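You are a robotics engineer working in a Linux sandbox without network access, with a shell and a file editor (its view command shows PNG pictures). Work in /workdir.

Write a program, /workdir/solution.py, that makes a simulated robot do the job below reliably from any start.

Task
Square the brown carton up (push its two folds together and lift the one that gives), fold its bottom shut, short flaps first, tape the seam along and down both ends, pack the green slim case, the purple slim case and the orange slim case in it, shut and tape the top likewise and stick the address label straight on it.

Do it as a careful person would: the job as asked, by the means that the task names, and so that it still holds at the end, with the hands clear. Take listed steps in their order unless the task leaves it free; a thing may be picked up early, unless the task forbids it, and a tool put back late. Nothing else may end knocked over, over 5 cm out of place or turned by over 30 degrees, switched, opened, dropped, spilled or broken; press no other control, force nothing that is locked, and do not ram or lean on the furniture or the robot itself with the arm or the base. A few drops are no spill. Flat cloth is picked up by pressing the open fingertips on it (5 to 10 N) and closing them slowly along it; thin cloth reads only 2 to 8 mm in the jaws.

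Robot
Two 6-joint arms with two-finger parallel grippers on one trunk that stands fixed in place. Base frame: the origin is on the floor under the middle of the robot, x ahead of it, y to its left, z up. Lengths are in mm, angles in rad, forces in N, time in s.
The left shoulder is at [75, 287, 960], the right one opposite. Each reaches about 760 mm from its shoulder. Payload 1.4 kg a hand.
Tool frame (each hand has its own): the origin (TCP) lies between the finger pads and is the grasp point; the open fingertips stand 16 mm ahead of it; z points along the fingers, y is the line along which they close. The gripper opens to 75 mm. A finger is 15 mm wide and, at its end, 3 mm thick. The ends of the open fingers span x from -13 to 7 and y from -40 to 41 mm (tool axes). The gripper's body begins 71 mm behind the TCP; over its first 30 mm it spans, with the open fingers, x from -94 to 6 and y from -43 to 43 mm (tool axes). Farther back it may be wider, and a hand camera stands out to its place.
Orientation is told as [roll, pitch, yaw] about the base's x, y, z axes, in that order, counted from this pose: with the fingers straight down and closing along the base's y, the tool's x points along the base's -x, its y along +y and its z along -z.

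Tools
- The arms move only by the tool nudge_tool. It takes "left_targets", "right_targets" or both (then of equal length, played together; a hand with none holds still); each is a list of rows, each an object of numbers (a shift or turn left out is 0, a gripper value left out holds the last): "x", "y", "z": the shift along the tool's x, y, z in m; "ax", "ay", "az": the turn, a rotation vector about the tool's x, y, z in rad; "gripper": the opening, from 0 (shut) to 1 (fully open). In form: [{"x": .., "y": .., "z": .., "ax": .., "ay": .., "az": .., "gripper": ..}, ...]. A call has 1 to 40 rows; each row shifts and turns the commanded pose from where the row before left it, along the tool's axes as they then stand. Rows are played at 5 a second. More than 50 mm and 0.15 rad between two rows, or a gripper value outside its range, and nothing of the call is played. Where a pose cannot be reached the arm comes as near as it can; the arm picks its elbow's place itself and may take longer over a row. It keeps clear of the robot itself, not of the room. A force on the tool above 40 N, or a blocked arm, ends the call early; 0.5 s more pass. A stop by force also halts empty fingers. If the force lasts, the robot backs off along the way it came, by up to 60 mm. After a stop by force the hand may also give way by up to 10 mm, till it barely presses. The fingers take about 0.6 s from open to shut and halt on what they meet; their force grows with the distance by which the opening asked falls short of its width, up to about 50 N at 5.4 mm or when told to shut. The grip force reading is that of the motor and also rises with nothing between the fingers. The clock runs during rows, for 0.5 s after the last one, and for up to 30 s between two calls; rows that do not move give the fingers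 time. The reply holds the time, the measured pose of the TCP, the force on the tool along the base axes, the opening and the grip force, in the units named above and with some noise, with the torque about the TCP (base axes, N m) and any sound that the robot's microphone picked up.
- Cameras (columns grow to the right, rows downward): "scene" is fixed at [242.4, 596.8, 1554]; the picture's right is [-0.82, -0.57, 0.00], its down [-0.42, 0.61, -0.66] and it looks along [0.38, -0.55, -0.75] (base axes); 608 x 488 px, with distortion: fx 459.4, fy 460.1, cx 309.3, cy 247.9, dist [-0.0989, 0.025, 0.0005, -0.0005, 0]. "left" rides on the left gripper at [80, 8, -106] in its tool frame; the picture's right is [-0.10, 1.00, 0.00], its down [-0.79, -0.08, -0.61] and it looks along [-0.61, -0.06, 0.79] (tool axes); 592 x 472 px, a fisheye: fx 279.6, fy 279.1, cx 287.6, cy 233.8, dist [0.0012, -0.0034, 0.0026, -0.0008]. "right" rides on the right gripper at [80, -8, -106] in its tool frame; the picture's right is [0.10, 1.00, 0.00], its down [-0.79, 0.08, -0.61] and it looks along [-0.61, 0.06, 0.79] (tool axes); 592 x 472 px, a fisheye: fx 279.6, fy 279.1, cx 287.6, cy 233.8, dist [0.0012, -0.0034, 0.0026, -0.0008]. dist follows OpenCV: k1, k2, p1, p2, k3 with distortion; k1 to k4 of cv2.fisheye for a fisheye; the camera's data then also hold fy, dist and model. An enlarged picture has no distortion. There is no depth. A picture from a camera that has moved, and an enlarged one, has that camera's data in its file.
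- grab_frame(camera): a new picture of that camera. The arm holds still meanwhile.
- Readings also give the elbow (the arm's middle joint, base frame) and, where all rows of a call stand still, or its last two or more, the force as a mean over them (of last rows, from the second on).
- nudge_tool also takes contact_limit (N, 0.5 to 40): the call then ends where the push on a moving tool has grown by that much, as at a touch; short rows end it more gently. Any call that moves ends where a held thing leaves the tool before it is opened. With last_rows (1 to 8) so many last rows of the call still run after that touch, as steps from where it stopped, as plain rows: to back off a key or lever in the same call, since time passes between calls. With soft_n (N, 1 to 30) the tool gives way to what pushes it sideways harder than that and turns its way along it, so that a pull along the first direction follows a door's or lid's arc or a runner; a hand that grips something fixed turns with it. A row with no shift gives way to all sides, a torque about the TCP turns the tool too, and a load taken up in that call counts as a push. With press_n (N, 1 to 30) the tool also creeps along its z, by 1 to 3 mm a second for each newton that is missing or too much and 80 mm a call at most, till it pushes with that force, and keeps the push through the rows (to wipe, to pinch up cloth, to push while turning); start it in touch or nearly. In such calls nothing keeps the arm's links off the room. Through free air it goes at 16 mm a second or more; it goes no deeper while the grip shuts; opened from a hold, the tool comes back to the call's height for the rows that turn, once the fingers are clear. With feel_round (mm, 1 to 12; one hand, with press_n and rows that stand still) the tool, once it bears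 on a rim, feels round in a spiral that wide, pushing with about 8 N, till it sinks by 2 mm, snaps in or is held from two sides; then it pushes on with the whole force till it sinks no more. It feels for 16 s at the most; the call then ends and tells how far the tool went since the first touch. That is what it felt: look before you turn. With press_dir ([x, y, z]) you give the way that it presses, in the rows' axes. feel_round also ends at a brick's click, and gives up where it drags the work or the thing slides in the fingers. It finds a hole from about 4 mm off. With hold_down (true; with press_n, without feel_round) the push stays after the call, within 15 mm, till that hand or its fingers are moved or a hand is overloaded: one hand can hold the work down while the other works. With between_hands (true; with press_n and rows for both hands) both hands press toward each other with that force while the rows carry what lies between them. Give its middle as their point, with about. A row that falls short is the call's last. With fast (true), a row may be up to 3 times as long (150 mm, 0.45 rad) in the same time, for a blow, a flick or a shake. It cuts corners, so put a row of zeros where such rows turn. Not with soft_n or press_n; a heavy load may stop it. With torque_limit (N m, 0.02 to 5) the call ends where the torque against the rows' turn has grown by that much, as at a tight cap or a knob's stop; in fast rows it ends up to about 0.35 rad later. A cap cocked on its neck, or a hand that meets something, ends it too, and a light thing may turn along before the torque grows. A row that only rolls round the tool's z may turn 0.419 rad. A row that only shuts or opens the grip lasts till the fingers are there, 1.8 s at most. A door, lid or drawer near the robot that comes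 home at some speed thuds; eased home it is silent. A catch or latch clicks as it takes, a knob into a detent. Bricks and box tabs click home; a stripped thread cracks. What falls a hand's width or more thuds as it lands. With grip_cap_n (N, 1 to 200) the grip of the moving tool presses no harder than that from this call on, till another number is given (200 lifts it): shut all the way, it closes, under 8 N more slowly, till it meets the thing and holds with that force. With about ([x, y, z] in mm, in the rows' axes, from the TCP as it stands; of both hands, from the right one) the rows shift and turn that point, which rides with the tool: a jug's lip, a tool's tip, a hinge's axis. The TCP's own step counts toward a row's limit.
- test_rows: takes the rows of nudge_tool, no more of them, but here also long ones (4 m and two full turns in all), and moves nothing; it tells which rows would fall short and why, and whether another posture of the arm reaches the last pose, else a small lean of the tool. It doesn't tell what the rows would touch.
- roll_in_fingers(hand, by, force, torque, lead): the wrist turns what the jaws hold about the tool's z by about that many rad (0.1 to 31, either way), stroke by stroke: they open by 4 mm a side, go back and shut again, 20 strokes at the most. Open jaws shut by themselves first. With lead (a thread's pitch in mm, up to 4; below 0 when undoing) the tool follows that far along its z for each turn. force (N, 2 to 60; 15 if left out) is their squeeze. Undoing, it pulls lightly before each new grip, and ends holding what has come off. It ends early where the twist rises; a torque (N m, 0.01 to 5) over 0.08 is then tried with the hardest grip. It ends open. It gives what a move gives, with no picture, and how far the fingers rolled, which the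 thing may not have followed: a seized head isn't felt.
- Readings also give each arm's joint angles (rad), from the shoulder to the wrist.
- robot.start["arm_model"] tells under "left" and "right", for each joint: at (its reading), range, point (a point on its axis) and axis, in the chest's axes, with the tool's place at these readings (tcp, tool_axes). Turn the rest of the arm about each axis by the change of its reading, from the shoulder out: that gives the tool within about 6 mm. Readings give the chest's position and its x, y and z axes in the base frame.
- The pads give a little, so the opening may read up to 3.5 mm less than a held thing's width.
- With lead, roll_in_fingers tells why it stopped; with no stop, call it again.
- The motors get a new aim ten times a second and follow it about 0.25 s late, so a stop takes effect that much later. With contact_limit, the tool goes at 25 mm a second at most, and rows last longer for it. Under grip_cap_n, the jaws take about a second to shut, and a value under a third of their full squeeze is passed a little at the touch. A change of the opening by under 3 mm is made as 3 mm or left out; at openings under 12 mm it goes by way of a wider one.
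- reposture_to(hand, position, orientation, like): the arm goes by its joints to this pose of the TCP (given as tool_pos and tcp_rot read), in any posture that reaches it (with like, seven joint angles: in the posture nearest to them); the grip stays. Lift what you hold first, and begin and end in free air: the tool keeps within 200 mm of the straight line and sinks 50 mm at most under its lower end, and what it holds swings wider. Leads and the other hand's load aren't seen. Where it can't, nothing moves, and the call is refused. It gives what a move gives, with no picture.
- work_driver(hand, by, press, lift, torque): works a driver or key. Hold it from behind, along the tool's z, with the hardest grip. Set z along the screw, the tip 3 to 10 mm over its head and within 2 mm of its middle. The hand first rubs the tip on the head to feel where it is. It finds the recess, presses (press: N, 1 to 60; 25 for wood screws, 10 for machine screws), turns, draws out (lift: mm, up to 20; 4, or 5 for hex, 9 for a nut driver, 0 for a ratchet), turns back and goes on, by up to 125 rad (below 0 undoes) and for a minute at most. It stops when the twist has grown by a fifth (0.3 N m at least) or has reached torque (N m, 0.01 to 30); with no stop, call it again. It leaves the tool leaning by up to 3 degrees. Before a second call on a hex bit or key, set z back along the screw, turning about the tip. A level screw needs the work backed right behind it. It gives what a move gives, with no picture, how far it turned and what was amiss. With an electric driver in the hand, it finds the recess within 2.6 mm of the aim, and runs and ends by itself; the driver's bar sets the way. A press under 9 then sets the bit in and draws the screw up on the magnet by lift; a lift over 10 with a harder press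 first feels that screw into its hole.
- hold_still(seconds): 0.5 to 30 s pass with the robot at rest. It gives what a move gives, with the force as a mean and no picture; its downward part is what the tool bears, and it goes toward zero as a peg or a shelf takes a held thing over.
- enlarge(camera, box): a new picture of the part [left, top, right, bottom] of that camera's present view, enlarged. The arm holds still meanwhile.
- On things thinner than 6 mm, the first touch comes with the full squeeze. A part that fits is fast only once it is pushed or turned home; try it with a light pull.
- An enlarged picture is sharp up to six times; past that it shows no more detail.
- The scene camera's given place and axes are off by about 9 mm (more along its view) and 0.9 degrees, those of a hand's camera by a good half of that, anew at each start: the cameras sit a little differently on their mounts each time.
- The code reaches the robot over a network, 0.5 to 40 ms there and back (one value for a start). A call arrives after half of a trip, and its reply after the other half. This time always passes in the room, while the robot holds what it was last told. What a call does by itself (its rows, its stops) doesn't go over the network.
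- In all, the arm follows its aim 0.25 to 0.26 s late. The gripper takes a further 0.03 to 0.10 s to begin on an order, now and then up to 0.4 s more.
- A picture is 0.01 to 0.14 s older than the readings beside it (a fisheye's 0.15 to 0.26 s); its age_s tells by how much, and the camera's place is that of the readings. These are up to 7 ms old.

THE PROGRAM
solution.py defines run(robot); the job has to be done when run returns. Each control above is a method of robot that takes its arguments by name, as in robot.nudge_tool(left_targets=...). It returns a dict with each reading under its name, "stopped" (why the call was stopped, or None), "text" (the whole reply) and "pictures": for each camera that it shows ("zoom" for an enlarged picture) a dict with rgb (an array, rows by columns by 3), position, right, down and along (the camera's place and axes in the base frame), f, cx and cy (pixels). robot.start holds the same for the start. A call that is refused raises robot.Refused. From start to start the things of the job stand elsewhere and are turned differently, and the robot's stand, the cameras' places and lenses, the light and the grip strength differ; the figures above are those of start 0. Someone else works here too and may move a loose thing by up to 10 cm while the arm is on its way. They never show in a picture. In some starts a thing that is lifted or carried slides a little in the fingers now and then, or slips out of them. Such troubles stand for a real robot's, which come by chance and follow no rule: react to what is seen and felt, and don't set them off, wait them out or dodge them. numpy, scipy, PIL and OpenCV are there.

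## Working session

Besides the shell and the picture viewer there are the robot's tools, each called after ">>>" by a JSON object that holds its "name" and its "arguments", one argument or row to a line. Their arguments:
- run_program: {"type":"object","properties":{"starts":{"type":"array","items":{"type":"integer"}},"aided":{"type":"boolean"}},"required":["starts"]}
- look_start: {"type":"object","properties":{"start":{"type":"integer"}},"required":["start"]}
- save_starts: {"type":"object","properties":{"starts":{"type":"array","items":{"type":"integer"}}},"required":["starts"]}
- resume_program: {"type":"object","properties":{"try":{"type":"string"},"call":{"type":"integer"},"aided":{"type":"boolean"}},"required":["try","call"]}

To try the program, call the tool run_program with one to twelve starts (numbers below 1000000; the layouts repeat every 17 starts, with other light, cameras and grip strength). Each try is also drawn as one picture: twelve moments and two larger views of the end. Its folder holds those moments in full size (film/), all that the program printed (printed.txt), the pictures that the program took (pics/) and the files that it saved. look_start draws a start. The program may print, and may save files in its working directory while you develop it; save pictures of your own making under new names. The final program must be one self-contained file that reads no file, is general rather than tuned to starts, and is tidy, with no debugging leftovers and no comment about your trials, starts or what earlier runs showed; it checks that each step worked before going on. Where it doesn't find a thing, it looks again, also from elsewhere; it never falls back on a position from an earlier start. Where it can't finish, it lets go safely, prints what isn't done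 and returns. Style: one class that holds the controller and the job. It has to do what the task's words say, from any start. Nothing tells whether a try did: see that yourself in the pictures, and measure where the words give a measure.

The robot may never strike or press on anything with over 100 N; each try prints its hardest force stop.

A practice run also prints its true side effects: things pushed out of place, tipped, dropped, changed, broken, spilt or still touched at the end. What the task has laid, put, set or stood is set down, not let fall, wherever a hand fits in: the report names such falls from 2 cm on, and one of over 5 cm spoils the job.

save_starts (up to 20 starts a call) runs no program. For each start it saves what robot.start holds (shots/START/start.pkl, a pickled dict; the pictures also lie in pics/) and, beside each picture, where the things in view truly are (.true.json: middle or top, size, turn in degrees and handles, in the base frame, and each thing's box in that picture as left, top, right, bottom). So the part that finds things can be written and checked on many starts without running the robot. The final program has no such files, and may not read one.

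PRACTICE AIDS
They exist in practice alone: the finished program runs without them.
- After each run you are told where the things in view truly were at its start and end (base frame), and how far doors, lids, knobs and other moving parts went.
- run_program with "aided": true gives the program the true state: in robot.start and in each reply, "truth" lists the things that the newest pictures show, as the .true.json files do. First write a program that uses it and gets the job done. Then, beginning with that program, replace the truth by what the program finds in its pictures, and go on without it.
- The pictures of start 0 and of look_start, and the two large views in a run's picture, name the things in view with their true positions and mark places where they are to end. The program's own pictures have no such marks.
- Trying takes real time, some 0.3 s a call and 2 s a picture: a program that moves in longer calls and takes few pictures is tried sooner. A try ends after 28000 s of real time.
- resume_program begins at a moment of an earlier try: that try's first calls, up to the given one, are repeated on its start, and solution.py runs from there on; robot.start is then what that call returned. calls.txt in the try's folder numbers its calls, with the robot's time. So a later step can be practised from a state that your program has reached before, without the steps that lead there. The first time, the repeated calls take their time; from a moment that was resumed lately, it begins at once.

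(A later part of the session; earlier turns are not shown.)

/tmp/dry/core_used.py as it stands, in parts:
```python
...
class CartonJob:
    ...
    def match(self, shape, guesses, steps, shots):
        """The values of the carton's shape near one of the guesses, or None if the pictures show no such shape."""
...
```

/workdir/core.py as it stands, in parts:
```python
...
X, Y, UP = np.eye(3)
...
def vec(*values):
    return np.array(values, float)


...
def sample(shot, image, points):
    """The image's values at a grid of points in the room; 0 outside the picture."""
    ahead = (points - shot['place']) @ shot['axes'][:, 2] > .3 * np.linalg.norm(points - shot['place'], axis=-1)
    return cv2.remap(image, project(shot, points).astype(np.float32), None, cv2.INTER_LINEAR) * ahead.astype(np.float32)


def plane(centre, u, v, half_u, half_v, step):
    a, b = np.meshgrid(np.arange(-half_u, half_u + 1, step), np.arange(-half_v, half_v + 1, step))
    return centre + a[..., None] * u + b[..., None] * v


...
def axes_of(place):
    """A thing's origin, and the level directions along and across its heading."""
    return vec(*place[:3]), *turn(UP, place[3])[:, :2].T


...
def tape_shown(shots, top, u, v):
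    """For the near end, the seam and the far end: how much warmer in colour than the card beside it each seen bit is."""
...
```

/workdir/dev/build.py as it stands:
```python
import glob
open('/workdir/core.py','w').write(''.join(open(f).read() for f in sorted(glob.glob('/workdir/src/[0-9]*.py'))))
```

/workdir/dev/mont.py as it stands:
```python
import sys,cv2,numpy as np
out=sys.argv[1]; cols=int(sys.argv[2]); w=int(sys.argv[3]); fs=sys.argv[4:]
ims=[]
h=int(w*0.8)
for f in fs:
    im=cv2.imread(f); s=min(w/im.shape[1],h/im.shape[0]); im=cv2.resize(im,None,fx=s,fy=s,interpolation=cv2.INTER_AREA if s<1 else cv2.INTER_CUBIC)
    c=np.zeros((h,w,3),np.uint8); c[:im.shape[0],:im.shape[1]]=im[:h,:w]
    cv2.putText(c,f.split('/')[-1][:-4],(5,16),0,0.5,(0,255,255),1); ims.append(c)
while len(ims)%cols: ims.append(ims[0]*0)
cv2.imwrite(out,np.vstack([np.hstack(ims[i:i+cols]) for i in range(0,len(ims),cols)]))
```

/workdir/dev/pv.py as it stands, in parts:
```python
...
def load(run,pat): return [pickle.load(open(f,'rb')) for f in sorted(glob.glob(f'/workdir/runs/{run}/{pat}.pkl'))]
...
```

```bash
cd /workdir; dev/T 103_start11 886 934 | cut -c1-170
```

```text
#899 come_to l p[380,114,975] e[-3,-2,-5] r[0,0,0] F[0,1,1] g44 m0.70
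#899 come_to r p[364,-45,978] e[0,1,-2] r[0,0,0] F[0,0,1] g44 m0.73
follow#902 standing [385,29,791,-6,90,0,0,3,-1] q [0.81] l [0.0] TRUE [396,38,792,-4] B l90 r90 f90 b90 sq90 T l-1 r-0 f-1 b3
#903 carry l p[377,113,915] e[-2,0,0] r[0,0,0] F[0,0,0] g44 m0.45
#903 carry r p[360,-56,916] e[-1,1,1] r[0,0,0] F[1,0,-1] g44 m0.45
#904 grip_flaps l p[378,117,912] e[0,4,-3] r[1,0,1] F[-1,-1,1] g3 m0.45
#904 grip_flaps r p[361,-59,915] e[0,-2,0] r[-1,0,0] F[0,0,0] g3 m0.45
#905 carry l p[334,138,917] e[-5,3,-8] r[1,2,0] F[-1,0,4] g3 m0.50
#905 carry r p[401,-27,918] e[-4,-5,-7] r[-1,1,-1] F[0,0,1] g3 m0.50
#910 carry l p[335,141,913] e[-4,6,-1] r[1,1,0] F[1,-1,-1] g3 m0.44
#910 carry r p[403,-25,914] e[-3,-3,0] r[0,0,0] F[1,1,-1] g3 m0.44
#911 carry l p[341,129,912] e[2,-6,-2] r[-2,0,0] F[-1,1,2] g40 m0.44
#911 carry r p[406,-15,917] e[1,7,3] r[3,0,-1] F[0,-1,0] g40 m0.44
#912 carry l p[337,130,975] e[-2,-5,0] r[-1,0,0] F[1,1,0] g40 m0.59
#912 carry r p[403,-17,976] e[-2,5,1] r[2,1,0] F[0,-1,0] g40 m0.75
-- carry None
#913 park l p[234,362,1001] e[3,-3,4] r[0,-1,0] F[0,1,-2] g0 m0.17
#913 park r p[264,-254,1025] e[-2,3,3] r[1,0,1] F[1,0,-2] g0 m0.35
follow#918 standing [384,65,791,23,90,0,0,0,4] q [0.94] l [0.02] TRUE [393,76,792,24] B l90 r90 f90 b90 sq90 T l-1 r-0 f-1 b3
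follow#921 standing [384,66,791,23,90,0,0,0,3] q [0.94] l [0.02] TRUE [393,76,792,24] B l90 r90 f90 b90 sq90 T l-1 r-0 f-1 b3
#922 fold l p[507,133,954] e[-2,-2,-3] r[-1,0,0] F[0,0,0] g0 m0.23
#923 fold l p[508,134,924] e[-1,-1,-2] r[0,0,0] F[0,0,0] g0 m0.23
#924 fold l p[509,135,920] e[0,0,2] r[1,-1,0] F[0,0,-10] g0 m0.23
#925 fold_on l p[509,135,920] e[0,0,3] r[1,-1,0] F[0,0,-10] g0 m0.23
#926 fold_on l p[502,133,920] e[10,5,3] r[0,-2,1] F[-4,-2,-8] g0 m0.27
#927 fold_on l p[487,127,921] e[11,6,9] r[0,-3,1] F[-3,-2,-8] g0 m0.32
#928 fold_on l p[475,121,921] e[15,7,16] r[0,-4,2] F[-3,-2,-10] g0 m0.37
#929 fold_on l p[476,121,923] e[15,7,17] r[-1,-5,2] F[-3,-2,-12] g0 m0.37
#930 fold_on l p[476,122,923] e[15,8,18] r[0,-5,2] F[-3,-2,-16] g0 m0.37
#931 fold_on l p[477,122,924] e[16,8,19] r[0,-6,2] F[-3,-2,-17] g0 m0.37
    far 110 tw 0 TRUE [366,60,792,25] B l90 r90 f90 b90 sq90 T l2 r-0 f-1 b3
== ERR #932 the far flap did not fold ['fold_short_flaps:1193', 'fold:1175', '_fo:95', 'fold_on:1188'] TRUE [366,60,792,25] B l90 r90 f90 b90 sq90 T l
#934 let_go l p[475,118,926] e[-2,-4,1] r[-1,1,0] F[1,1,-1] g12 m0.32
#934 let_go r p[270,-249,1011] e[0,1,0] r[0,0,0] F[0,0,0] g12 m0.36
```

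```bash
cd /workdir; dev/T 103_start11 355 372 | cut -c1-170;  dev/T 103_start11 418 472 | cut -c1-150 | grep -v "roll [lr] p"; ls runs/103_start11/p36*.png
```

```text
#357 come_to l p[381,389,873] e[0,0,0] r[0,0,0] F[0,0,0] g60 m0.56
spot tape gun [391,342,740,100] d[-2,-6,-1] q0.69
#361 take_gun l p[382,388,799] e[-2,0,1] r[0,0,0] F[0,0,-1] g60 m0.55
#362 take_gun l p[383,387,765] e[0,0,2] r[0,0,0] F[0,0,-1] g60 m0.55
#363 take_gun l p[385,388,765] e[2,1,2] r[0,-1,0] F[0,0,-1] g22 m0.55
#364 fetch_gun l p[382,391,894] e[-1,3,0] r[1,1,-1] F[0,-1,0] g22 m0.48
#365 tape_near_end l p[236,124,996] e[-5,4,-1] r[0,0,0] F[2,-4,-3] g22 m0.34
    gun [0. 0. 0.] q0.46
== ERR #366 the tape gun slipped in the fingers ['tape_near_end:1354', '_cg:130', 'check_gun:1301'] TRUE [396,71,876,25] B l90 r90 f90 b85 sq90 T l0 r
#368 let_go l p[229,125,995] e[-5,2,-2] r[0,0,-1] F[1,-2,-1] g22 m0.34
#368 let_go r p[383,96,936] e[4,3,7] r[2,-1,0] F[0,0,-1] g12 m0.38
#369 let_go l p[231,124,986] e[-4,1,-14] r[1,2,-1] F[-2,4,5] g22 m0.36
#370 retreat r p[390,106,1040] e[8,7,2] r[2,-3,0] F[-1,-2,0] g12 m0.01
#371 park r p[264,-256,1025] e[-2,1,3] r[0,0,0] F[1,0,-2] g0 m0.35
#421 come_to l p[389,403,873] e[2,1,0] r[0,0,0] F[0,0,0] g60 m0.53
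spot tape gun [397,357,743,100] d[-1,-4,-1] q0.72
#425 take_gun l p[388,404,798] e[-2,1,0] r[0,0,1] F[0,0,0] g60 m0.51
#427 take_gun l p[389,403,763] e[-1,0,0] r[0,0,0] F[0,0,0] g60 m0.51
#428 take_gun l p[390,403,762] e[0,0,-1] r[0,0,-1] F[0,0,1] g22 m0.51
#429 fetch_gun l p[389,402,890] e[-1,0,-4] r[-1,1,-1] F[0,0,2] g22 m0.47
#430 tape_near_end l p[238,105,999] e[-4,0,2] r[0,0,-1] F[2,-2,-2] g22 m0.34
    gun [-5.   0.   1.9] q1.00
#432 tape_near_end l p[245,-9,866] e[-3,3,-8] r[1,1,0] F[-1,2,3] g22 m0.31
#434 touch l p[266,-2,868] e[-3,1,-6] r[1,1,0] F[-1,3,3] g22 m0.32
#435 touch l p[271,-1,869] e[-3,1,-6] r[0,0,0] F[-2,4,4] g22 m0.32
#436 touch l p[272,1,867] e[-6,1,-8] r[1,1,-1] F[-1,3,3] g22 m0.32
#437 touch l p[269,-1,872] e[-4,0,-2] r[0,1,0] F[3,1,-1] g22 m0.32
  #438>> heard: rip
    roll [-129,5,-56] [7,0,0] [10,32,2] ['rip'] T[-127,9,-52] tilt0
    roll [-130,8,-43] [7,2,2] [10,32,2] [] T[-128,10,-39] tilt0
  #442>> heard: rip
    roll [-129,7,-19] [7,1,1] [10,32,2] ['rip'] T[-128,11,-16] tilt0
    roll [-121,5,-13] [1,-1,0] [9,30,1] [] T[-128,12,-12] tilt0
-- tape_near_end None
#446 tape_seam l p[304,13,946] e[0,1,-4] r[1,1,0] F[0,1,1] g22 m0.61
#446 tape_seam r p[383,75,929] e[-3,4,1] r[1,0,0] F[1,0,-11] g0 m0.44
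    gun [-5.1  0.   2.2] q1.00
#449 tape_seam l p[310,6,943] e[7,-6,10] r[-2,-1,0] F[-1,2,1] g22 m0.55
    roll [-89,11,11] [0,-2,-6] [9,30,1] [] 
    roll [-89,7,11] [0,-5,-11] [8,29,1] [] 
    roll [-90,-2,10] [0,0,-7] [8,28,1] [] 
    roll [-71,-4,10] [1,4,-7] [8,28,1] [] 
#454 lift_off r p[469,-36,972] e[20,5,4] r[2,-6,-1] F[-4,-2,-1] g0 m-0.03
    roll [-58,0,12] [1,5,-9] [43,-106,45] [] 
    roll [-38,2,11] [1,5,-9] [44,-106,45] [] 
    roll [-19,3,11] [1,4,-10] [44,-106,44] [] 
  #458>> heard: snap
    roll [-10,4,12] [1,2,-3] [44,-106,44] ['snap'] 
    roll [-36,6,17] [1,-1,-3] [44,-106,45] [] 
    roll [-46,17,10] [0,-1,-9] [44,-106,45] [] 
    roll [-39,7,10] [0,2,-7] [44,-108,45] [] 
    roll [-19,10,11] [0,4,-9] [44,-108,45] [] 
    roll [-14,13,9] [1,3,-2] [44,-108,45] [] 
    roll [-46,18,10] [1,-2,-4] [44,-108,44] [] 
    roll [-44,-11,11] [-1,2,-6] [44,-108,44] [] 
    roll [-43,-10,11] [0,5,-8] [44,-108,44] [] 
    roll [-23,-6,10] [1,5,-10] [45,-108,44] [] 
    roll [2,-6,9] [1,4,-10] [45,-108,44] [] 
    roll [9,-3,8] [1,2,-2] [45,-108,44] [] 
    roll [-42,0,10] [1,-3,-4] [45,-108,44] [] 
== ERR #470 the tape did not take ['tape_seam:1371', 'lay:1340'] TRUE [396,58,876,24] B l90 r90 f90 b45 sq90 T l0 r1 f-3 b4
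#472 let_go l p[351,29,942] e[1,1,6] r[0,-1,0] F[2,-3,-2] g22 m0.62
#472 let_go r p[502,-30,972] e[31,7,1] r[3,-11,-2] F[-6,-3,0] g12 m-0.26
runs/103_start11/p360_scene.png
runs/103_start11/p366_left.png
```

```bash
cd /workdir; ls runs/103_start11/p4[2-4]*.png; python3 dev/mont.py dev/a.png 3 500 runs/103_start11/p366_left.png runs/103_start11/p431_left.png runs/103_start11/p447_left.png
```

```text
runs/103_start11/p420_scene.png
runs/103_start11/p422_left.png
runs/103_start11/p423_right.png
runs/103_start11/p424_scene.png
runs/103_start11/p431_left.png
runs/103_start11/p447_left.png
```

View /workdir/dev/a.png

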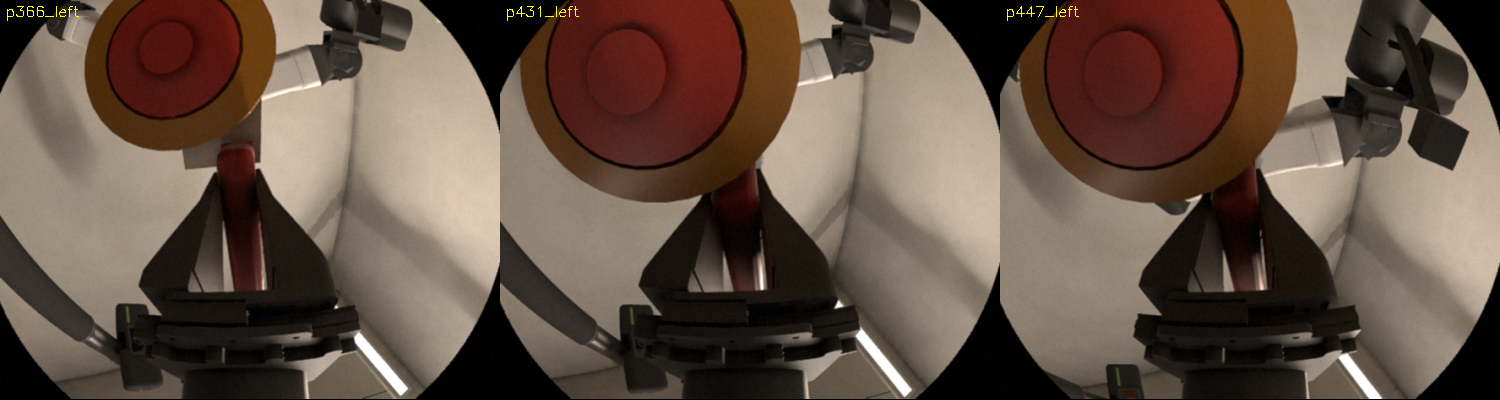

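```bash
cd /workdir; cat > dev/R <<'E'
#!/usr/bin/env python3
import sys,re,glob
for d in sorted(glob.glob(f'/workdir/runs/{sys.argv[1]}*')):
    o=''; print('---',d.split('/')[-1])
    for l in open(d+'/trace.txt'):
        m=re.match(r'\s+roll \[(.*?)\] \[(.*?)\] \[.*?\] \[(.*?)\] ?(T\[.*?\])?',l)
        if m: o+=' '+m[1]+('R' if 'rip' in m[3] else '')+('S' if 'snap' in m[3] else '')+(m[4][1:] if m[4] and len(sys.argv)>2 else '')
        elif l.startswith('-- tape_'): o+=' |'
        elif l.startswith('-- check_tape') or 'ERR' in l:
            if o: print(o, l[:40].strip())
            o=''
E
chmod +x dev/R; dev/R 103_start9 T; dev/R 103_start17 T; dev/R 103_start6
```

```text
--- 103_start9
 -124,5,-56[-128,1,-55] -123,4,-38R[-129,3,-39] -122,5,-18R[-129,3,-18] -116,4,-12[-128,5,-15] | -92,10,15R -92,6,15 -82,-2,15R -66,-1,16 -52,2,16R -34,4,15R -15,4,15R 7,4,14R 26,3,13R 56,4,11R 59,3,10 72,-1,11R 90,-4,11R[84,-2,13] | 96,-7,10R[93,-3,14] 102,-5,11[98,-3,14] 107,-4,11[101,-1,13] 112,-3,10[103,0,13] 119,-4,10[104,0,12] 127,-4,9[105,-3,13] 133,-5,8[103,-2,14] 140,-5,8[105,-3,12] 155,-2,-38[141,-4,-33] 126,-12,-41R[124,1,-34] 125,-12,-38[124,1,-32] 125,-12,-39[125,2,-33] 125,-13,-45R[124,1,-39] 124,-14,-54[125,1,-50] 120,-10,-72[123,3,-70] 121,-8,-63S[124,6,-61] 124,-9,-54[130,4,-51] | -- check_tape False
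 -124,6,-57[-128,1,-57] -122,5,-40R[-128,-1,-39] -120,3,-16R[-127,-1,-17] -115,2,-12[-127,-1,-14] | -88,1,14 -90,3,17R -75,1,14R -60,-1,15R -52,2,15 -33,4,14R -13,3,13R 8,2,14R 27,3,13R 45,3,12R 49,4,10R 73,2,11R 87,-2,11R[80,-1,14] | 96,-6,11R[92,-7,14] 101,-6,11[97,-9,14] 107,-5,10[104,-7,13] 127,-5,-3[128,-6,-5] 126,-13,-40R[124,-2,-36] 125,-12,-39[124,-2,-36] 124,-13,-42R[123,0,-39] 124,-14,-44[125,-1,-43] 123,-14,-49[124,-1,-49] 119,-8,-74[125,5,-76] 117,-9,-59S[125,7,-61] 121,-11,-47[128,3,-50] | -- check_tape False
 -123,5,-58[-128,-7,-57] -124,7,-40R[-126,-5,-38] -123,8,-23[-126,-5,-22] -115,6,-12[-128,-5,-13] | -90,0,17R -91,2,17 -86,5,14 -68,2,14R -55,2,17R -34,4,15R -12,3,15R 5,3,15R 26,3,14R 56,5,12R 59,3,12 71,-1,12R 88,-5,12R[82,-8,14] | 95,-6,11R[92,-10,14] 101,-6,11[98,-11,14] 108,-5,11[106,-9,13] 115,-5,11[104,-11,14] 121,-5,10[106,-10,14] 128,-5,9[108,-9,13] 134,-5,8[108,-10,13] 139,-5,8[108,-11,14] 144,-6,6[109,-11,15] 119,-14,-42R[125,-3,-36] 116,-14,-37[125,-2,-33] 116,-14,-38[125,-2,-34] 116,-14,-41[124,-1,-37] 115,-14,-52R[125,-3,-49] 110,-8,-73[124,1,-72] 112,-9,-60S[126,4,-59] 116,-11,-51[131,5,-49] | -- check_tape False
 | | -124,7,-58R[-128,3,-58] -124,1,-32RS[-127,-2,-34] -124,2,-17R[-127,-2,-18] -117,7,-15[-128,3,-17] | -91,6,17R -90,2,17 -85,1,17 -67,4,16R -54,3,16R -30,3,15R -9,3,15R 9,4,15R 28,3,14R 50,2,13R 52,3,11 63,5,12R 85,0,11R[79,3,13] | 96,-4,11R[92,-3,13] 100,-6,11[96,-2,13] 108,-5,11[106,-4,12] 136,-1,-26[130,1,-23] 134,-14,-35R[125,-8,-29] 133,-13,-34[125,-5,-27] 132,-15,-34[125,-5,-28] 131,-15,-48R[124,-5,-41] 131,-15,-59RS[125,-5,-54] 128,-5,-78[124,2,-75] 129,-6,-64S[125,2,-61] 132,-11,-53[130,-3,-51] | -- check_tape True
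--- 103_start17
 -127,5,-57[-126,0,-56] -126,6,-40R[-127,1,-39] -125,7,-19R[-128,2,-18] -118,6,-15[-127,3,-16] | -91,7,12 -89,2,14R -82,1,13R -64,1,13R -53,3,12 -32,3,11R -12,3,12R 8,3,11R 27,3,11R 49,4,10R 52,3,9 70,2,9R 87,-3,9R[83,4,14] | 98,-3,11R[94,-1,14] 101,-3,10[98,-1,14] 105,-5,11[101,-3,14] 108,-5,10[104,-6,13] 118,-6,10[106,-6,12] 126,-6,9[104,-8,13] 150,-2,-49[138,-8,-44] 105,-14,-42R[124,-1,-36] 106,-15,-42[124,0,-36] 107,-15,-41[123,-1,-33] 107,-15,-41[123,0,-34] 106,-13,-50R[124,2,-43] 102,-6,-79[123,6,-75] 103,-7,-65S[126,3,-62] 106,-10,-54[127,1,-51] | -- check_tape True
 | | -127,2,-54RS[-128,-3,-51] -126,8,-42[-128,6,-41] -125,9,-22R[-128,6,-22] -117,3,-13[-128,3,-15] | -94,8,16R -94,2,17 -85,1,16 -66,0,16R -56,1,16R -35,3,16R -14,3,16R 4,4,14R 25,3,14R 57,3,13R 61,3,11 63,4,10R 84,-1,10R[77,5,13] | 93,-4,11[88,3,11] 99,-5,10R[94,0,12] 102,-5,10[96,0,13] 120,-3,7[118,3,6] 137,4,-42[130,9,-37] 136,-14,-44R[124,-2,-36] 136,-12,-36[124,1,-27] 135,-12,-31[123,0,-22] 133,-13,-38[125,-1,-31] 132,-11,-57R[124,0,-50] 129,-5,-81RS[123,4,-76] 131,-9,-65S[125,2,-61] 134,-11,-54[129,0,-52] | -- check_tape False
 -127,5,-55R[-127,1,-54] -126,6,-40RS[-128,5,-40] -124,6,-18R[-129,4,-18] -118,1,-9[-128,-1,-11] | -90,2,16 -90,4,16 -83,-1,16R -64,1,16R -53,2,17 -32,4,16R -14,5,15R 6,2,14R 27,3,14R 55,4,13R 59,3,10 71,1,11R 89,-4,10R[83,1,12] | 92,-5,10[87,1,13] 99,-4,10R[94,2,13] 103,-4,11[99,1,13] 139,3,-32[131,8,-29] 135,-13,-35R[124,-4,-28] 134,-12,-34[125,-1,-27] 133,-13,-34[124,-2,-28] 132,-13,-44[124,-2,-38] 132,-13,-61RS[123,-3,-54] 129,-6,-80[125,4,-76] 129,-6,-65S[124,3,-61] 132,-10,-53[129,0,-51] | -- check_tape False
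 -127,8,-57R[-127,6,-56] -125,2,-33RS[-128,2,-33] -124,4,-18R[-129,3,-18] -119,2,-11[-130,2,-13] | -89,4,16R -89,4,17 -76,1,16R -62,0,17R -54,3,17 -34,3,16R -13,3,16R 7,3,15R 29,2,15R 54,4,13R 59,2,12 74,-1,11R 89,-5,11R[83,3,13] | 94,-5,10[88,2,13] 100,-5,11R[96,1,12] 106,-4,11[101,1,12] 112,-3,10[106,3,14] 137,3,-39[128,7,-34] 133,-16,-37R[125,-5,-31] 132,-14,-32[123,0,-24] 131,-13,-33[123,0,-25] 131,-14,-38[124,-1,-31] 129,-13,-58RS[124,0,-53] 126,-3,-81[125,8,-78] 126,-6,-65S[126,6,-61] 130,-11,-53[129,1,-51] | -- check_tape False
 -128,6,-55RS[-128,0,-53] -126,8,-42R[-129,3,-41] -125,6,-19R[-128,2,-17] -119,4,-13[-128,-1,-13] | -88,2,16 -88,4,18 -77,1,16R -65,-1,17R -52,2,18 -31,5,17R -13,3,15R 7,3,16R 28,4,15R 54,2,14R 57,2,11 71,1,11R 85,-3,11R[79,4,13] | 93,-4,10[87,2,14] 100,-4,11R[96,3,13] 106,-5,11[101,2,13] 111,-5,11[107,0,13] 139,2,-40[132,10,-35] 131,-14,-37R[124,-2,-29] 133,-14,-36[124,-2,-29] 132,-12,-36[124,0,-29] 130,-12,-39[124,0,-33] 129,-11,-55R[124,0,-48] 126,-5,-81RS[124,6,-77] 126,-8,-65S[125,3,-61] 129,-11,-53[128,1,-51] | -- check_tape False
--- 103_start6
 -128,5,-56 -127,7,-41R -125,7,-19R -118,3,-12 | -92,7,14R -91,5,15 -78,-1,15R -64,2,14R -55,3,13 -34,2,14R -13,3,13R 6,3,13R 28,4,13R 58,1,11R 62,1,10R 65,2,10 82,0,9R | 94,-3,10R 98,-4,9 106,-4,10 114,-5,10 118,-5,9 123,-5,8 130,-5,8 140,-5,6 157,-2,-39 123,-12,-43R 123,-11,-36 122,-13,-35 120,-13,-38 119,-13,-54R 116,-12,-76 119,-9,-64S 122,-8,-55 | -- check_tape True
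 | | -126,8,-58RS -126,6,-36RS -126,8,-20R -119,6,-14 | -90,10,15R -86,0,16 -84,1,15R -65,5,12R -52,1,15 -34,3,15R -11,4,14R 9,4,13R 29,3,13R 56,3,11R 60,1,10R 68,0,10 85,-1,10R | 93,-3,9R 99,-3,10 105,-4,10 136,0,-32 126,-14,-42 124,-13,-35 122,-14,-25 121,-13,-24 120,-13,-20R 119,-13,-23 118,-14,-28 118,-12,-43R 117,-11,-60RS 115,-10,-71R 118,-10,-61S 122,-11,-53 | -- check_tape True
```

```bash
cd /workdir; cat > dev/tp.py <<'E'
import sys,glob,pickle,re
sys.path.insert(0,'/workdir')
from core import *
np.set_printoptions(precision=2,suppress=True,linewidth=220)
def checks(d):
    place=None; out=[]
    for l in open(d+'/trace.txt'):
        m=re.match(r'follow#(\d+) standing_shape \[(.*?)\]',l)
        if m: place=vec(*m[2].split(',')); n=int(m[1])
        if l.startswith('-- check_tape'):
            fs=[f for f in glob.glob(d+'/p*.pkl') if n<int(f.split('/p')[-1].split('_')[0])<n+22]
            fs=sorted(fs,key=lambda f:int(f.split('/p')[-1].split('_')[0]))[:3]
            out.append((n,place,[pickle.load(open(f,'rb')) for f in fs],l.split()[-1]))
    return out
def unfold(shot,top,u,v):
    o=[]
    for c,a,hl in((top-113.5*u-50*UP,UP,50),(top,u,114),(top+113.5*u-50*UP,-UP,50)):
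        g=plane(c,a,v,hl,75,1); o.append(np.dstack([sample(shot,shot['rgb'][:,:,k].astype(np.float32),g) for k in(2,1,0)]))
    return np.hstack(o).astype(np.uint8)
if __name__=='__main__':
    rows=[]
    for a in sys.argv[1:]:
        d,*sel=a.split(':')
        for i,(n,place,shots,res) in enumerate(checks('/workdir/runs/'+d)):
            if sel and str(i) not in sel[0]: continue
            m,u,v=axes_of(place); top=m+52.5*UP
            print(d,i,n,res,*tape_shown(shots,top,u,v))
            rows.append(np.hstack([unfold(s,top,u,v) for s in shots]))
    cv2.imwrite('/workdir/dev/a.png',np.vstack(rows))
E
python3 dev/build.py; python3 dev/tp.py 103_start9 103_start17:0135
```

```text
103_start9 0 426 False [0.99 0.97 0.03] [0.73 0.67 0.65 0.62 0.63 0.63 0.64 0.64 0.7  0.64 0.67] [0.34 0.29 0.25]
103_start9 1 456 False [0.84 0.92 0.05] [0.73 0.69 0.64 0.62 0.63 0.62 0.62 0.62 0.69 0.64 0.67] [0.34 0.29 0.28]
103_start9 2 599 False [1.   0.92 0.01] [0.77 0.72 0.67 0.64 0.62 0.62 0.63 0.63 0.73 0.65 0.65] [0.32 0.28 0.27]
103_start9 3 629 False [0.9  0.84 0.03] [0.76 0.7  0.66 0.64 0.62 0.62 0.63 0.64 0.74 0.66 0.64] [0.34 0.29 0.28]
103_start9 4 794 False [0.92 0.86 0.  ] [0.7  0.65 0.64 0.62 0.63 0.64 0.64 0.76 0.67 0.65 0.3 ] [0.32 0.28 0.29]
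103_start9 5 824 True [0.94 0.96 0.15] [0.71 0.66 0.63 0.63 0.62 0.64 0.62 0.64 0.68 0.66 0.23] [0.35 0.3  0.28]
103_start9 6 1230 True [0.98 0.84 0.91] [0.66 0.65 0.66 0.67 0.65 0.66 0.69 0.66 0.67 0.25] [0.31 0.26 0.24]
103_start17 0 418 True [0.99 0.99 0.23] [0.61 0.86 0.66 0.67 0.67 0.66 0.67 0.67 0.67 0.68 0.7 ] [0.31 0.29 0.27]
103_start17 1 851 False [0.91 0.9  0.93] [0.67 0.67 0.67 0.68 0.67 0.68 0.67 0.68 0.68 0.7  0.12] [0.29 0.25 0.23]
103_start17 3 1029 False [0.87 0.91 0.93] [0.41 0.67 0.67 0.66 0.67 0.68 0.67 0.68 0.68 0.7  0.09] [0.29 0.25 0.23]
103_start17 5 1203 False [0.9  0.91 0.93] [0.32 0.67 0.67 0.68 0.67 0.68 0.67 0.67 0.68 0.7  0.09] [0.27 0.23 0.22]
```

View /workdir/dev/a.png

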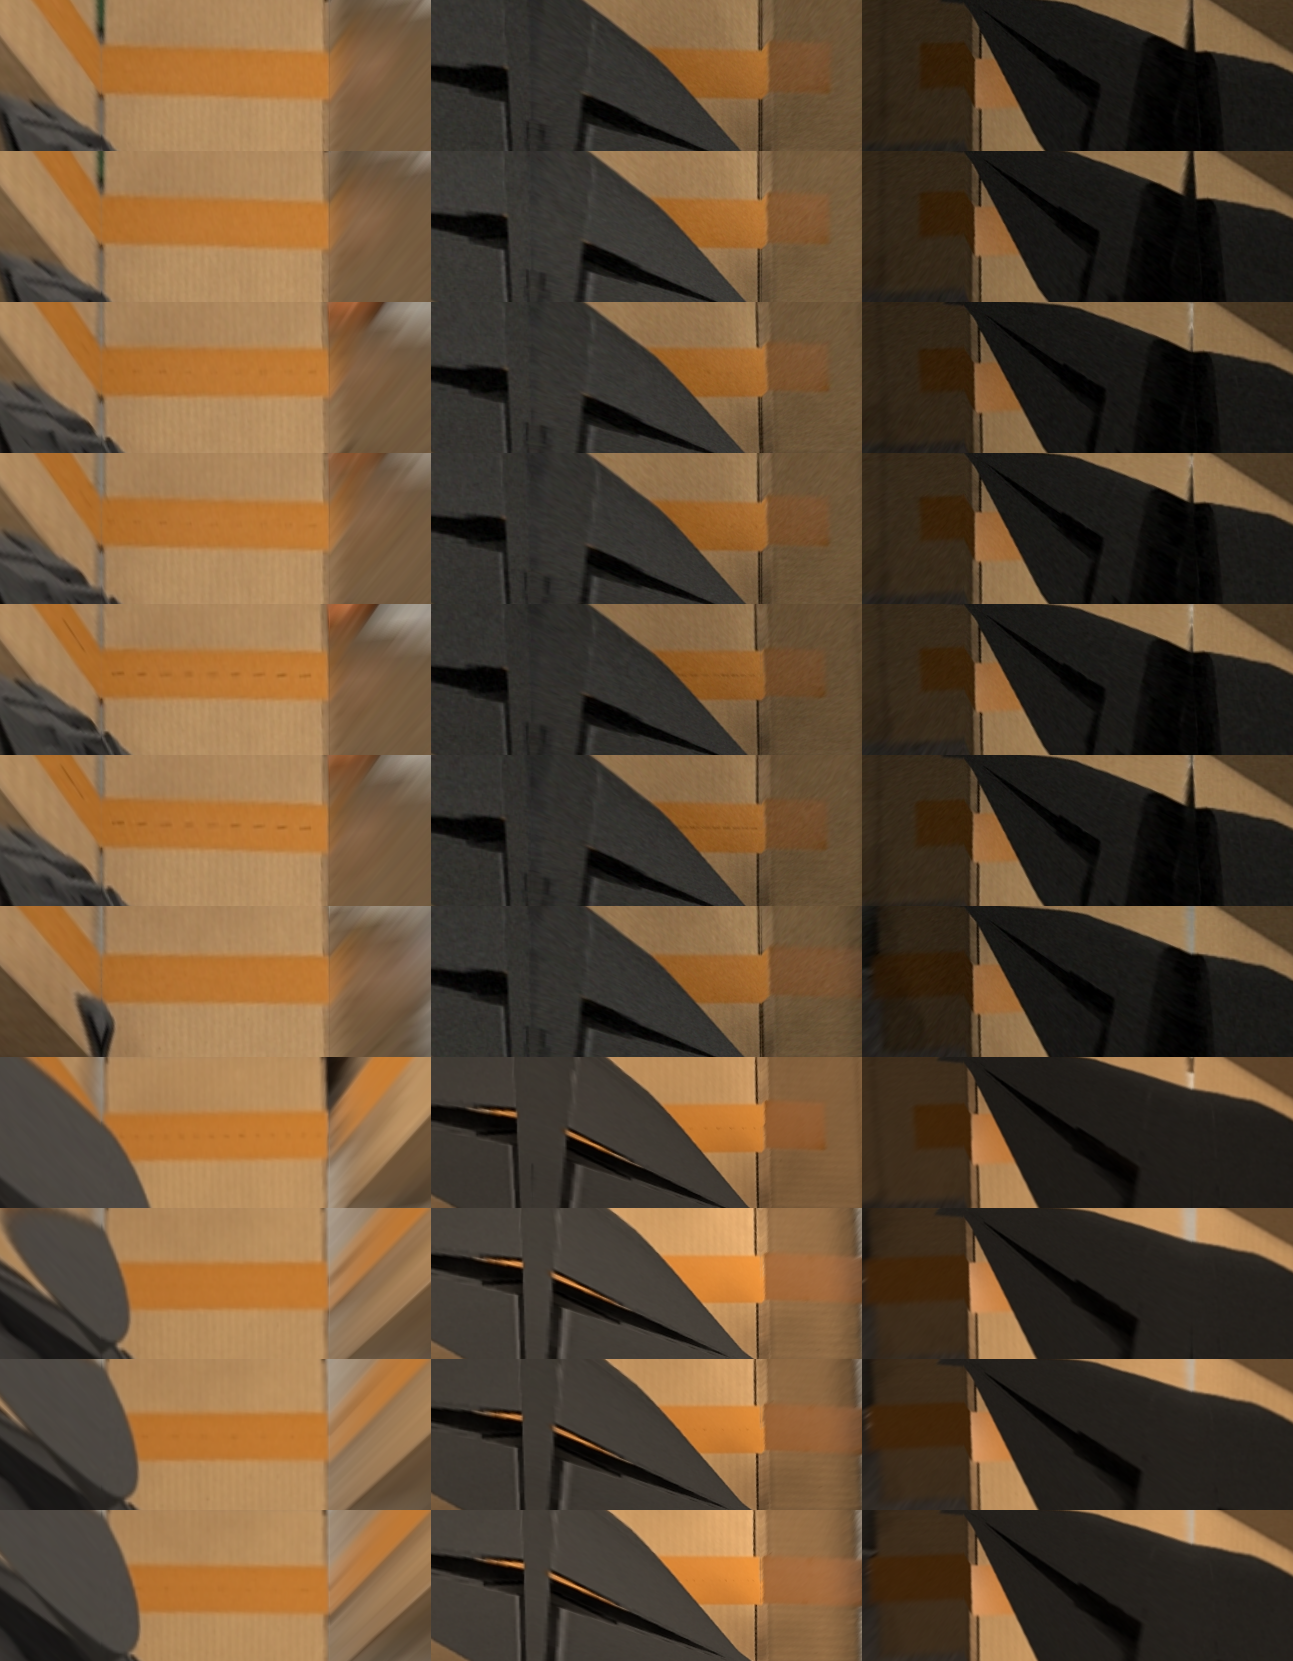

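```bash
cd /workdir; dev/T 103_start19 396 428 | cut -c1-150 | grep -v "^#"; ls runs/103_start19/p4[01]*scene.png; dev/T 103_start14 556 680 | cut -c1-150 | grep -v "park \| l p\[" | head -70
```

```text
-- check_tape True
== CK 405 seal TRUE [359,62,876,25] B l90 r90 f90 b90 sq90 T l0 r1 f1 b1 t591
follow#408 tube None q [0.83, 0.77] l [0.08, 0.1] TRUE [359,62,876,25] B l90 r90 f90 b90 sq90 T l0 r1 f1 b1
follow#411 standing [364,49,876,23,0,90,90,86,85] q [0.93] l [0.02] TRUE [359,62,876,25] B l90 r90 f90 b90 sq90 T l0 r1 f1 b1
-- tape_is_up False
follow#415 tube None q [0.84, 0.76] l [0.09, 0.09] TRUE [359,62,876,25] B l90 r90 f90 b90 sq90 T l0 r1 f1 b1
follow#418 standing [361,49,792,21,90,0,0,1,12] q [0.94] l [0.03] TRUE [359,62,876,25] B l90 r90 f90 b90 sq90 T l0 r1 f1 b1
-- tape_is_up False
== CK 419 set_upright TRUE [359,62,876,25] B l90 r90 f90 b90 sq90 T l0 r1 f1 b1 t591
follow#422 standing [362,49,792,21,90,0,0,1,10] q [0.94] l [0.03] TRUE [359,62,876,25] B l90 r90 f90 b90 sq90 T l0 r1 f1 b1
follow#425 standing [362,48,792,21,90,0,0,0,11] q [0.94] l [0.03] TRUE [359,62,876,25] B l90 r90 f90 b90 sq90 T l0 r1 f1 b1
follow#429 standing [359,46,792,23,90,0,0,2,1] q [0.98] l [0.03] TRUE [359,62,876,25] B l90 r90 f90 b90 sq90 T l0 r1 f1 b1
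runs/103_start19/p408_scene.png
runs/103_start19/p411_scene.png
runs/103_start19/p412_scene.png
runs/103_start19/p415_scene.png
runs/103_start19/p418_scene.png
runs/103_start19/p419_scene.png
#556 spread_cases r p[384,31,767] e[5,4,7] r[1,-1,0] F[-1,0,-2] g0 m0.44
==   #557>> the right forearm leant on something, up to 6 N
#557 spread_cases r p[380,24,759] e[2,6,-3] r[1,-1,0] F[0,-1,1] g54 m0.46
#558 spread_cases r p[381,23,759] e[2,6,-3] r[1,-1,0] F[0,-1,1] g45 m0.46
#559 leave_carton r p[392,23,957] e[-2,0,-4] r[-1,0,0] F[0,0,1] g0 m0.21
#560 look_inside r p[392,18,999] e[-1,1,2] r[0,0,0] F[0,0,-1] g0 m0.03
#561 look_inside r p[393,20,961] e[-1,2,-5] r[0,0,0] F[0,-1,2] g0 m0.20
-- look_inside [np.float64(-54.79765875515656), np.float64(66.42552709597)]
follow#567 standing [388,22,794,-3,90,0,0,2,5] q [0.95] l [0.01] TRUE [392,27,792,-2] B l90 r90 f90 b90 sq90 T l-2 r-1 f-0 b0
spot orange case [531,-248,738,87] d[-2,-5,-3] q0.90
spot orange case [530,-248,738,87] d[-3,-5,-3] q0.89
#574 come_to r p[530,-247,871] e[0,1,1] r[0,-1,0] F[0,0,0] g0 m0.68
spot orange case [530,-246,732,-91] d[-3,-3,-1] q0.96
#578 draw_case r p[528,-247,792] e[-2,-1,1] r[0,0,0] F[1,0,-1] g0 m0.64
#579 touch r p[532,-247,781] e[2,0,4] r[0,-1,0] F[0,0,-1] g0 m0.64
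#580 touch r p[519,-249,778] e[-10,-2,-3] r[-1,2,0] F[1,0,-5] g0 m0.64
#581 draw_case r p[445,-259,752] e[-40,-7,-26] r[-2,8,-1] F[-1,1,2] g0 m0.65
#582 lift_off r p[445,-260,852] e[0,-1,0] r[0,0,-1] F[0,0,0] g0 m0.65
-- draw_case None
spot orange case [495,-248,738,-92] d[3,-3,-1] q0.83
spot orange case [497,-248,737,-93] d[5,-3,-2] q0.82
#591 come_to r p[499,-247,870] e[2,1,1] r[0,-1,0] F[0,0,0] g0 m0.68
spot orange case [495,-240,718,87] d[3,5,-2] q0.60
#595 draw_case r p[496,-240,791] e[1,0,0] r[0,0,0] F[0,0,0] g0 m0.71
#596 touch r p[507,-239,789] e[12,0,12] r[-1,-3,0] F[0,0,-3] g0 m0.71
#597 touch r p[498,-240,790] e[4,0,1] r[-1,-1,0] F[-1,0,-4] g0 m0.71
#598 draw_case r p[449,-250,791] e[-1,-4,1] r[-1,-1,0] F[-2,0,-6] g0 m0.72
#599 lift_off r p[449,-248,890] e[0,2,-1] r[0,0,0] F[0,0,0] g0 m0.71
-- draw_case None
spot orange case [441,-260,741,-92] d[-2,-4,0] q0.74
spot orange case [443,-260,739,-92] d[0,-4,-1] q0.79
#608 come_to r p[444,-282,867] e[1,-1,-1] r[0,0,0] F[0,0,0] g68 m0.45
#612 retreat r p[440,-283,1047] e[-4,-1,5] r[0,-10,1] F[1,0,-2] g68 m-0.30
#613 looks_from r p[231,-363,1002] e[1,2,4] r[0,-1,1] F[1,-1,-3] g68 m0.17
spot orange case [448,-256,738,-92] d[6,0,-1] q0.87
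#617 take_case r p[447,-279,793] e[-1,0,0] r[0,0,-1] F[0,0,0] g68 m0.62
#618 take_case r p[450,-279,759] e[2,0,1] r[0,0,0] F[0,0,-1] g68 m0.62
#620 take_case r p[444,-277,756] e[-3,1,-1] r[0,1,0] F[0,0,0] g38 m0.62
#621 take_case r p[446,-277,844] e[-1,2,-3] r[0,0,0] F[0,0,1] g38 m0.51
-- take_case None
#622 put_case r p[344,-177,997] e[-1,-2,1] r[0,0,0] F[0,0,-1] g38 m0.41
#623 put_case r p[396,25,999] e[-1,3,2] r[0,0,0] F[0,0,-1] g38 m0.05
follow#625 standing [386,24,794,-2,90,0,0,-1,4] q [0.95] l [0.0] TRUE [392,27,792,-2] B l90 r90 f90 b90 sq90 T l-2 r-1 f-0 b0
#626 put_case r p[395,30,914] e[-1,3,3] r[1,0,0] F[0,0,-1] g38 m0.23
#629 put_case r p[384,31,825] e[2,2,4] r[1,-1,0] F[0,0,-1] g38 m0.27
#632 put_case r p[384,31,785] e[2,2,4] r[1,-1,0] F[0,0,-1] g38 m0.37
#633 put_case r p[384,31,766] e[2,2,4] r[1,-1,0] F[0,0,-1] g38 m0.42
#634 put_case r p[384,31,765] e[0,0,-1] r[0,0,0] F[0,0,0] g43 m0.44
#635 leave_carton r p[395,30,955] e[-1,0,-7] r[0,1,0] F[0,0,2] g37 m0.16
-- put_case None
#636 look_inside r p[395,21,988] e[-1,-1,-8] r[0,1,0] F[0,0,2] g37 m0.05
#637 look_inside r p[393,24,962] e[-3,2,-5] r[0,1,0] F[0,0,1] g37 m0.16
-- look_inside [np.float64(-57.34136491716321), np.float64(64.36821832192392)]
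follow#643 standing [388,25,794,-4,90,0,0,1,6] q [0.95] l [0.02] TRUE [392,28,792,-3] B l90 r90 f90 b90 sq90 T l-2 r-1 f-0 b0
#647 retreat r p[269,-253,1037] e[-2,0,-4] r[0,1,0] F[0,-1,3] g37 m0.23
#648 looks_from r p[226,-365,998] e[-5,0,1] r[0,0,-1] F[2,0,-2] g37 m0.17
spot orange case [466,-301,732,11] d[206,62,2] q0.99
#655 retreat r p[233,-369,1038] e[-2,-3,-3] r[0,2,-1] F[-1,1,2] g37 m0.22
#656 looks_from r p[227,-364,998] e[-3,2,1] r[0,0,0] F[1,0,-2] g37 m0.17
spot orange case [458,-299,736,10] d[197,62,0] q0.96
  #660>> heard: thud, thud
#660 come_to r p[434,-303,867] e[-3,0,-1] r[0,0,0] F[0,0,0] g68 m0.38
#664 retreat r p[433,-305,1043] e[-1,-2,2] r[0,-13,0] F[0,0,-1] g68 m-0.54
#665 looks_from r p[231,-364,1001] e[1,1,4] r[0,-1,0] F[1,-1,-3] g68 m0.17
#669 retreat r p[242,-364,1039] e[1,0,-3] r[1,1,0] F[-1,0,2] g68 m0.25
#670 looks_from r p[386,-259,996] e[1,-2,-2] r[0,0,0] F[0,0,1] g68 m0.42
#674 retreat r p[391,-258,1042] e[0,-1,0] r[0,0,0] F[0,0,0] g68 m0.18
#675 looks_from r p[316,-140,1018] e[2,1,-2] r[0,0,0] F[0,0,1] g68 m0.28
== ERR #678 the orange case was not found ['take_case:1531', 'come_to:877', '<lambda>:1531', 'find:860'] TRUE [392,28,792,-3] B l90 r90 f90 b90 sq90 T
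#680 let_go r p[317,-139,1014] e[2,1,-5] r[0,0,0] F[-1,0,3] g75 m0.29
```

```bash
cd /workdir; cat dev/fd.py; cat dev/t1.py; cat dev/lay2.py | head -30
```

```text
"""whole job, dry, with true places: prints aims with little slack and near misses of things"""
from fake import *
import json,collections
def places(k):
    T={t['name']:t for f in('scene','left','right') for t in json.load(open(f'/workdir/shots/{k}/pics/000_{f}.true.json'))['things']}; P={}
    for name in THINGS:
        t=T.get({'flat carton':'brown carton','tape gun':'red tape gun'}.get(name,name.replace(' case',' slim case')))
        if not t: P[name]=vec(*GUN[k][:2],740,GUN[k][2]); continue
        c=vec(*t['centre']); yaw=t['yaw']
        if name=='flat carton': c=c+turn(UP,yaw)@vec(85,0,0)
        if name=='tape gun': c=c+turn(UP,yaw)@vec(-91,-16,0)
        if name in('flat carton','address label'): yaw+=90
        P[name]=vec(*c[:2],740,yaw)
    return P
GUN=collections.defaultdict(lambda:(450,430,15))
try: GUN.update(pickle.load(open('/workdir/dev/guns.pk','rb')))
except FileNotFoundError: pass
class F(Dev):
    def looks(s,*a): return []
    def follow(s,shape,g,*a,**k): return vec(*g[0])
    def match(s,*a): return None
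    def find(s,name,*a,**k): return s.places[name]
    def calibrate(s): s.park(*HANDS)
    def settle(s,*a,**k): pass
    def require(s,*a): pass
    def check_gun(s): pass
    def push(s,h): return vec(.1,.1,.1)
    def lag_for(s,*a): return np.zeros(6)
    def command_for(s,h,q,aim):
        s.wanted[h]=q; m=s.slack(h,Aim(*forward(h,q),ZERO)); w=s.spot_()
        e=length(forward(h,q)[0]+forward(h,q)[1]@aim.at-aim.p) if not s.bj else 0
        s.cnt+=1
        if m<-.005 or e>3: s.bad[w,h[0],'slack']=min(s.bad.get((w,h[0],'slack'),9),round(m*200-e))
        if s.cnt%2:
          a=Aim(*forward(h,q),ZERO,grip=s.opening(h))
          for n in('address label','tape gun')+CASES:
            if n in s.packed or (n[-4:] in w.replace('take_case','case').replace('draw_case','case')) or (n=='tape gun' and (s.held['left'] or 'gun' in w)) or s.held['right']==n or (n[0]=='a' and 'label' in w): continue
            if length(a.p-s.places[n][:3])>330: continue
            c=s.clearance(h,a,n)
            if c<3: s.bad[w,h[0],n[:3]]=min(s.bad.get((w,h[0],n[:3]),9),round(c))
          if s.bj and 'carton' in s.places and s.cnt>3:
            pl=s.places['carton']; pts=[np.vstack([(p+p[:,None]).reshape(-1,3)/2 for p in robot_parts(h,q,s.opening(h))+([g@a.R.T+a.p for g in HELD_GUN] if h=='left' and s.held[h] else [])+([block((-99,55),(-26,26),(-6,32))@a.R.T+a.p] if s.held[h] in CASES else [])])][0]
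            L=(pts-pl[:3])@turn(UP,pl[3]); c=np.maximum(vec(-114,-89,-137)-L,L-vec(114,89,55 if min(pl[7:])>70 else 137 if min(pl[5:7])<40 or min(pl[7:])<20 else 110)).max(1).min()
            if c<15: s.bad[w,h[0],'BOX']=min(s.bad.get((w,h[0],'BOX'),99),round(c))
        return np.clip(q-flex(h,q,np.zeros(6)),LOW+.003,HIGH-.003)
    def spot_(s):
        f=sys._getframe(2)
        while f.f_code.co_name in('park','leg','move','go','together','grip','touch','come_to','lift_off','roll','_ro','lay','<genexpr>','grip_flaps'): f=f.f_back
        return f'{f.f_code.co_name}:{f.f_lineno}'
    def move(s,*a,**k): s.bj=k.get('by_joints'); CartonJob.move(s,*a,**k)
    def touch(s,aims,way,force,search=24):
        def d(a): return 7 if not way[2] else a.p[2]-(s.box()[0][2]+52.5) if 'carton' in s.places and a.p[2]>820 and a.at[0]<99 else 0
        s.move(**{h:shifted(a,way*d(a)) for h,a in aims.items()})
    def lay(s,n,f,*st):
        for x in st: s.roll(s.roller(*x),n,f)
    def roll(s,aim,n,f): s.move(aim); return True
    def find_carton(s,*flaps,**k):
        if len(flaps)>2: flaps=[OPEN]
        return Dev.find_carton(s,*flaps,**k)
    def check_tape(s):
        s.look=lambda c:None; C=sys.modules['core_used']; C.tape_shown=lambda *a:[np.ones(3)]*3; return CartonJob.check_tape(s)
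    def tape_is_up(s): return True
    def put_case(s,n,a): Dev.put_case(s,n,a); s.packed[n]=a
    def look_inside(s): s.go('right',s.in_carton(0,255,0),by_joints=True); s.go('right',s.in_carton(0,225)); return sorted(s.packed.values())
    def label_is_on(s): return True
    def ck(s,*a): pass
    def tru(s): return ''
def one(k,upto=99):
    s=F(Fake(k)); s.nopics=1; s.bad={}; s.cnt=0; s.places=places(k); sys.modules['core_used'].fit=lambda *a:(ZERO,1)
    for n,st in list(s.steps().items())[:upto]: st()
    s.slide_gun(s.gun_home)
    return f"{k} work{I(s.work)} "+' '.join(f'{w}/{h}/{n}={v}' for (w,h,n),v in s.bad.items())
if __name__=='__main__':
    from multiprocessing import Pool
    with Pool(os.cpu_count()) as p:
        for o in p.imap(one,[int(a) for a in sys.argv[1:]]): print(o)
from core import *
import json
I=lambda v:[int(x) for x in v]
for k in range(17):
    T={t['name']:t for f in('scene','left','right') for t in json.load(open(f'/workdir/shots/{k}/pics/000_{f}.true.json'))['things']}
    L=T['address label']; c=vec(*L['centre']); a=turn(UP,L['yaw']+90)
    o=f"{k:2d} L{c[:2].astype(int).tolist()} {L['yaw']+90:.0f} "
    for n in('green','purple','orange'):
        t=T[n+' slim case']; p=vec(*t['centre']); R=turn(UP,t['yaw'])
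        ends=[(c+a@vec(-57,s*38,0)-p)@R for s in(1,-1)]
        o+=f"| {n[0]}{p[:2].astype(int).tolist()} {(t['yaw']+180)%180-180:.0f} r{length(p[:2]-(60,-300)):.0f} "
    o+=str(np.round(ends)[:,:2].astype(int).tolist())
    g=T.get('red tape gun'); print(o,'gun',g and (I(g['centre'][:2]),g['yaw']))
from core import *
import json,sys
ks=[int(a) for a in sys.argv[1:]]; S=.42; tiles=[]
for k in ks:
    T={t['name']:t for f in('scene','left','right') for t in json.load(open(f'/workdir/shots/{k}/pics/000_{f}.true.json'))['things']}
    import pickle; st=pickle.load(open(f'/workdir/shots/{k}/start.pkl','rb')); sh=st['pictures']['scene']
    sh=dict(sh,place=np.array(sh['position']),axes=np.c_[sh['right'],sh['down'],sh['along']],stretch=0,camera='scene')
    g=plane(vec(500,80,745),-Y,-X,560,380,1/S); im=np.dstack([sample(sh,sh['rgb'][:,:,c].astype(np.float32),g) for c in(2,1,0)]).astype(np.uint8).copy()
    P=lambda p:(int((640-p[1])*S),int((880-p[0])*S))
    for v in range(200,900,100): cv2.line(im,P((v,640)),P((v,625)),(0,255,255)); cv2.putText(im,str(v),P((v,620)),0,.3,(0,255,255))
    for v in range(-400,700,200): cv2.putText(im,str(v),P((130,v+20)),0,.3,(0,255,255))
    cv2.putText(im,str(k),(200,20),0,.7,(0,0,255),2); tiles.append(im)
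while len(tiles)%3: tiles.append(tiles[0]*0)
cv2.imwrite('/workdir/dev/a.png',np.vstack([np.hstack(tiles[i:i+3]) for i in range(0,len(tiles),3)]))
```

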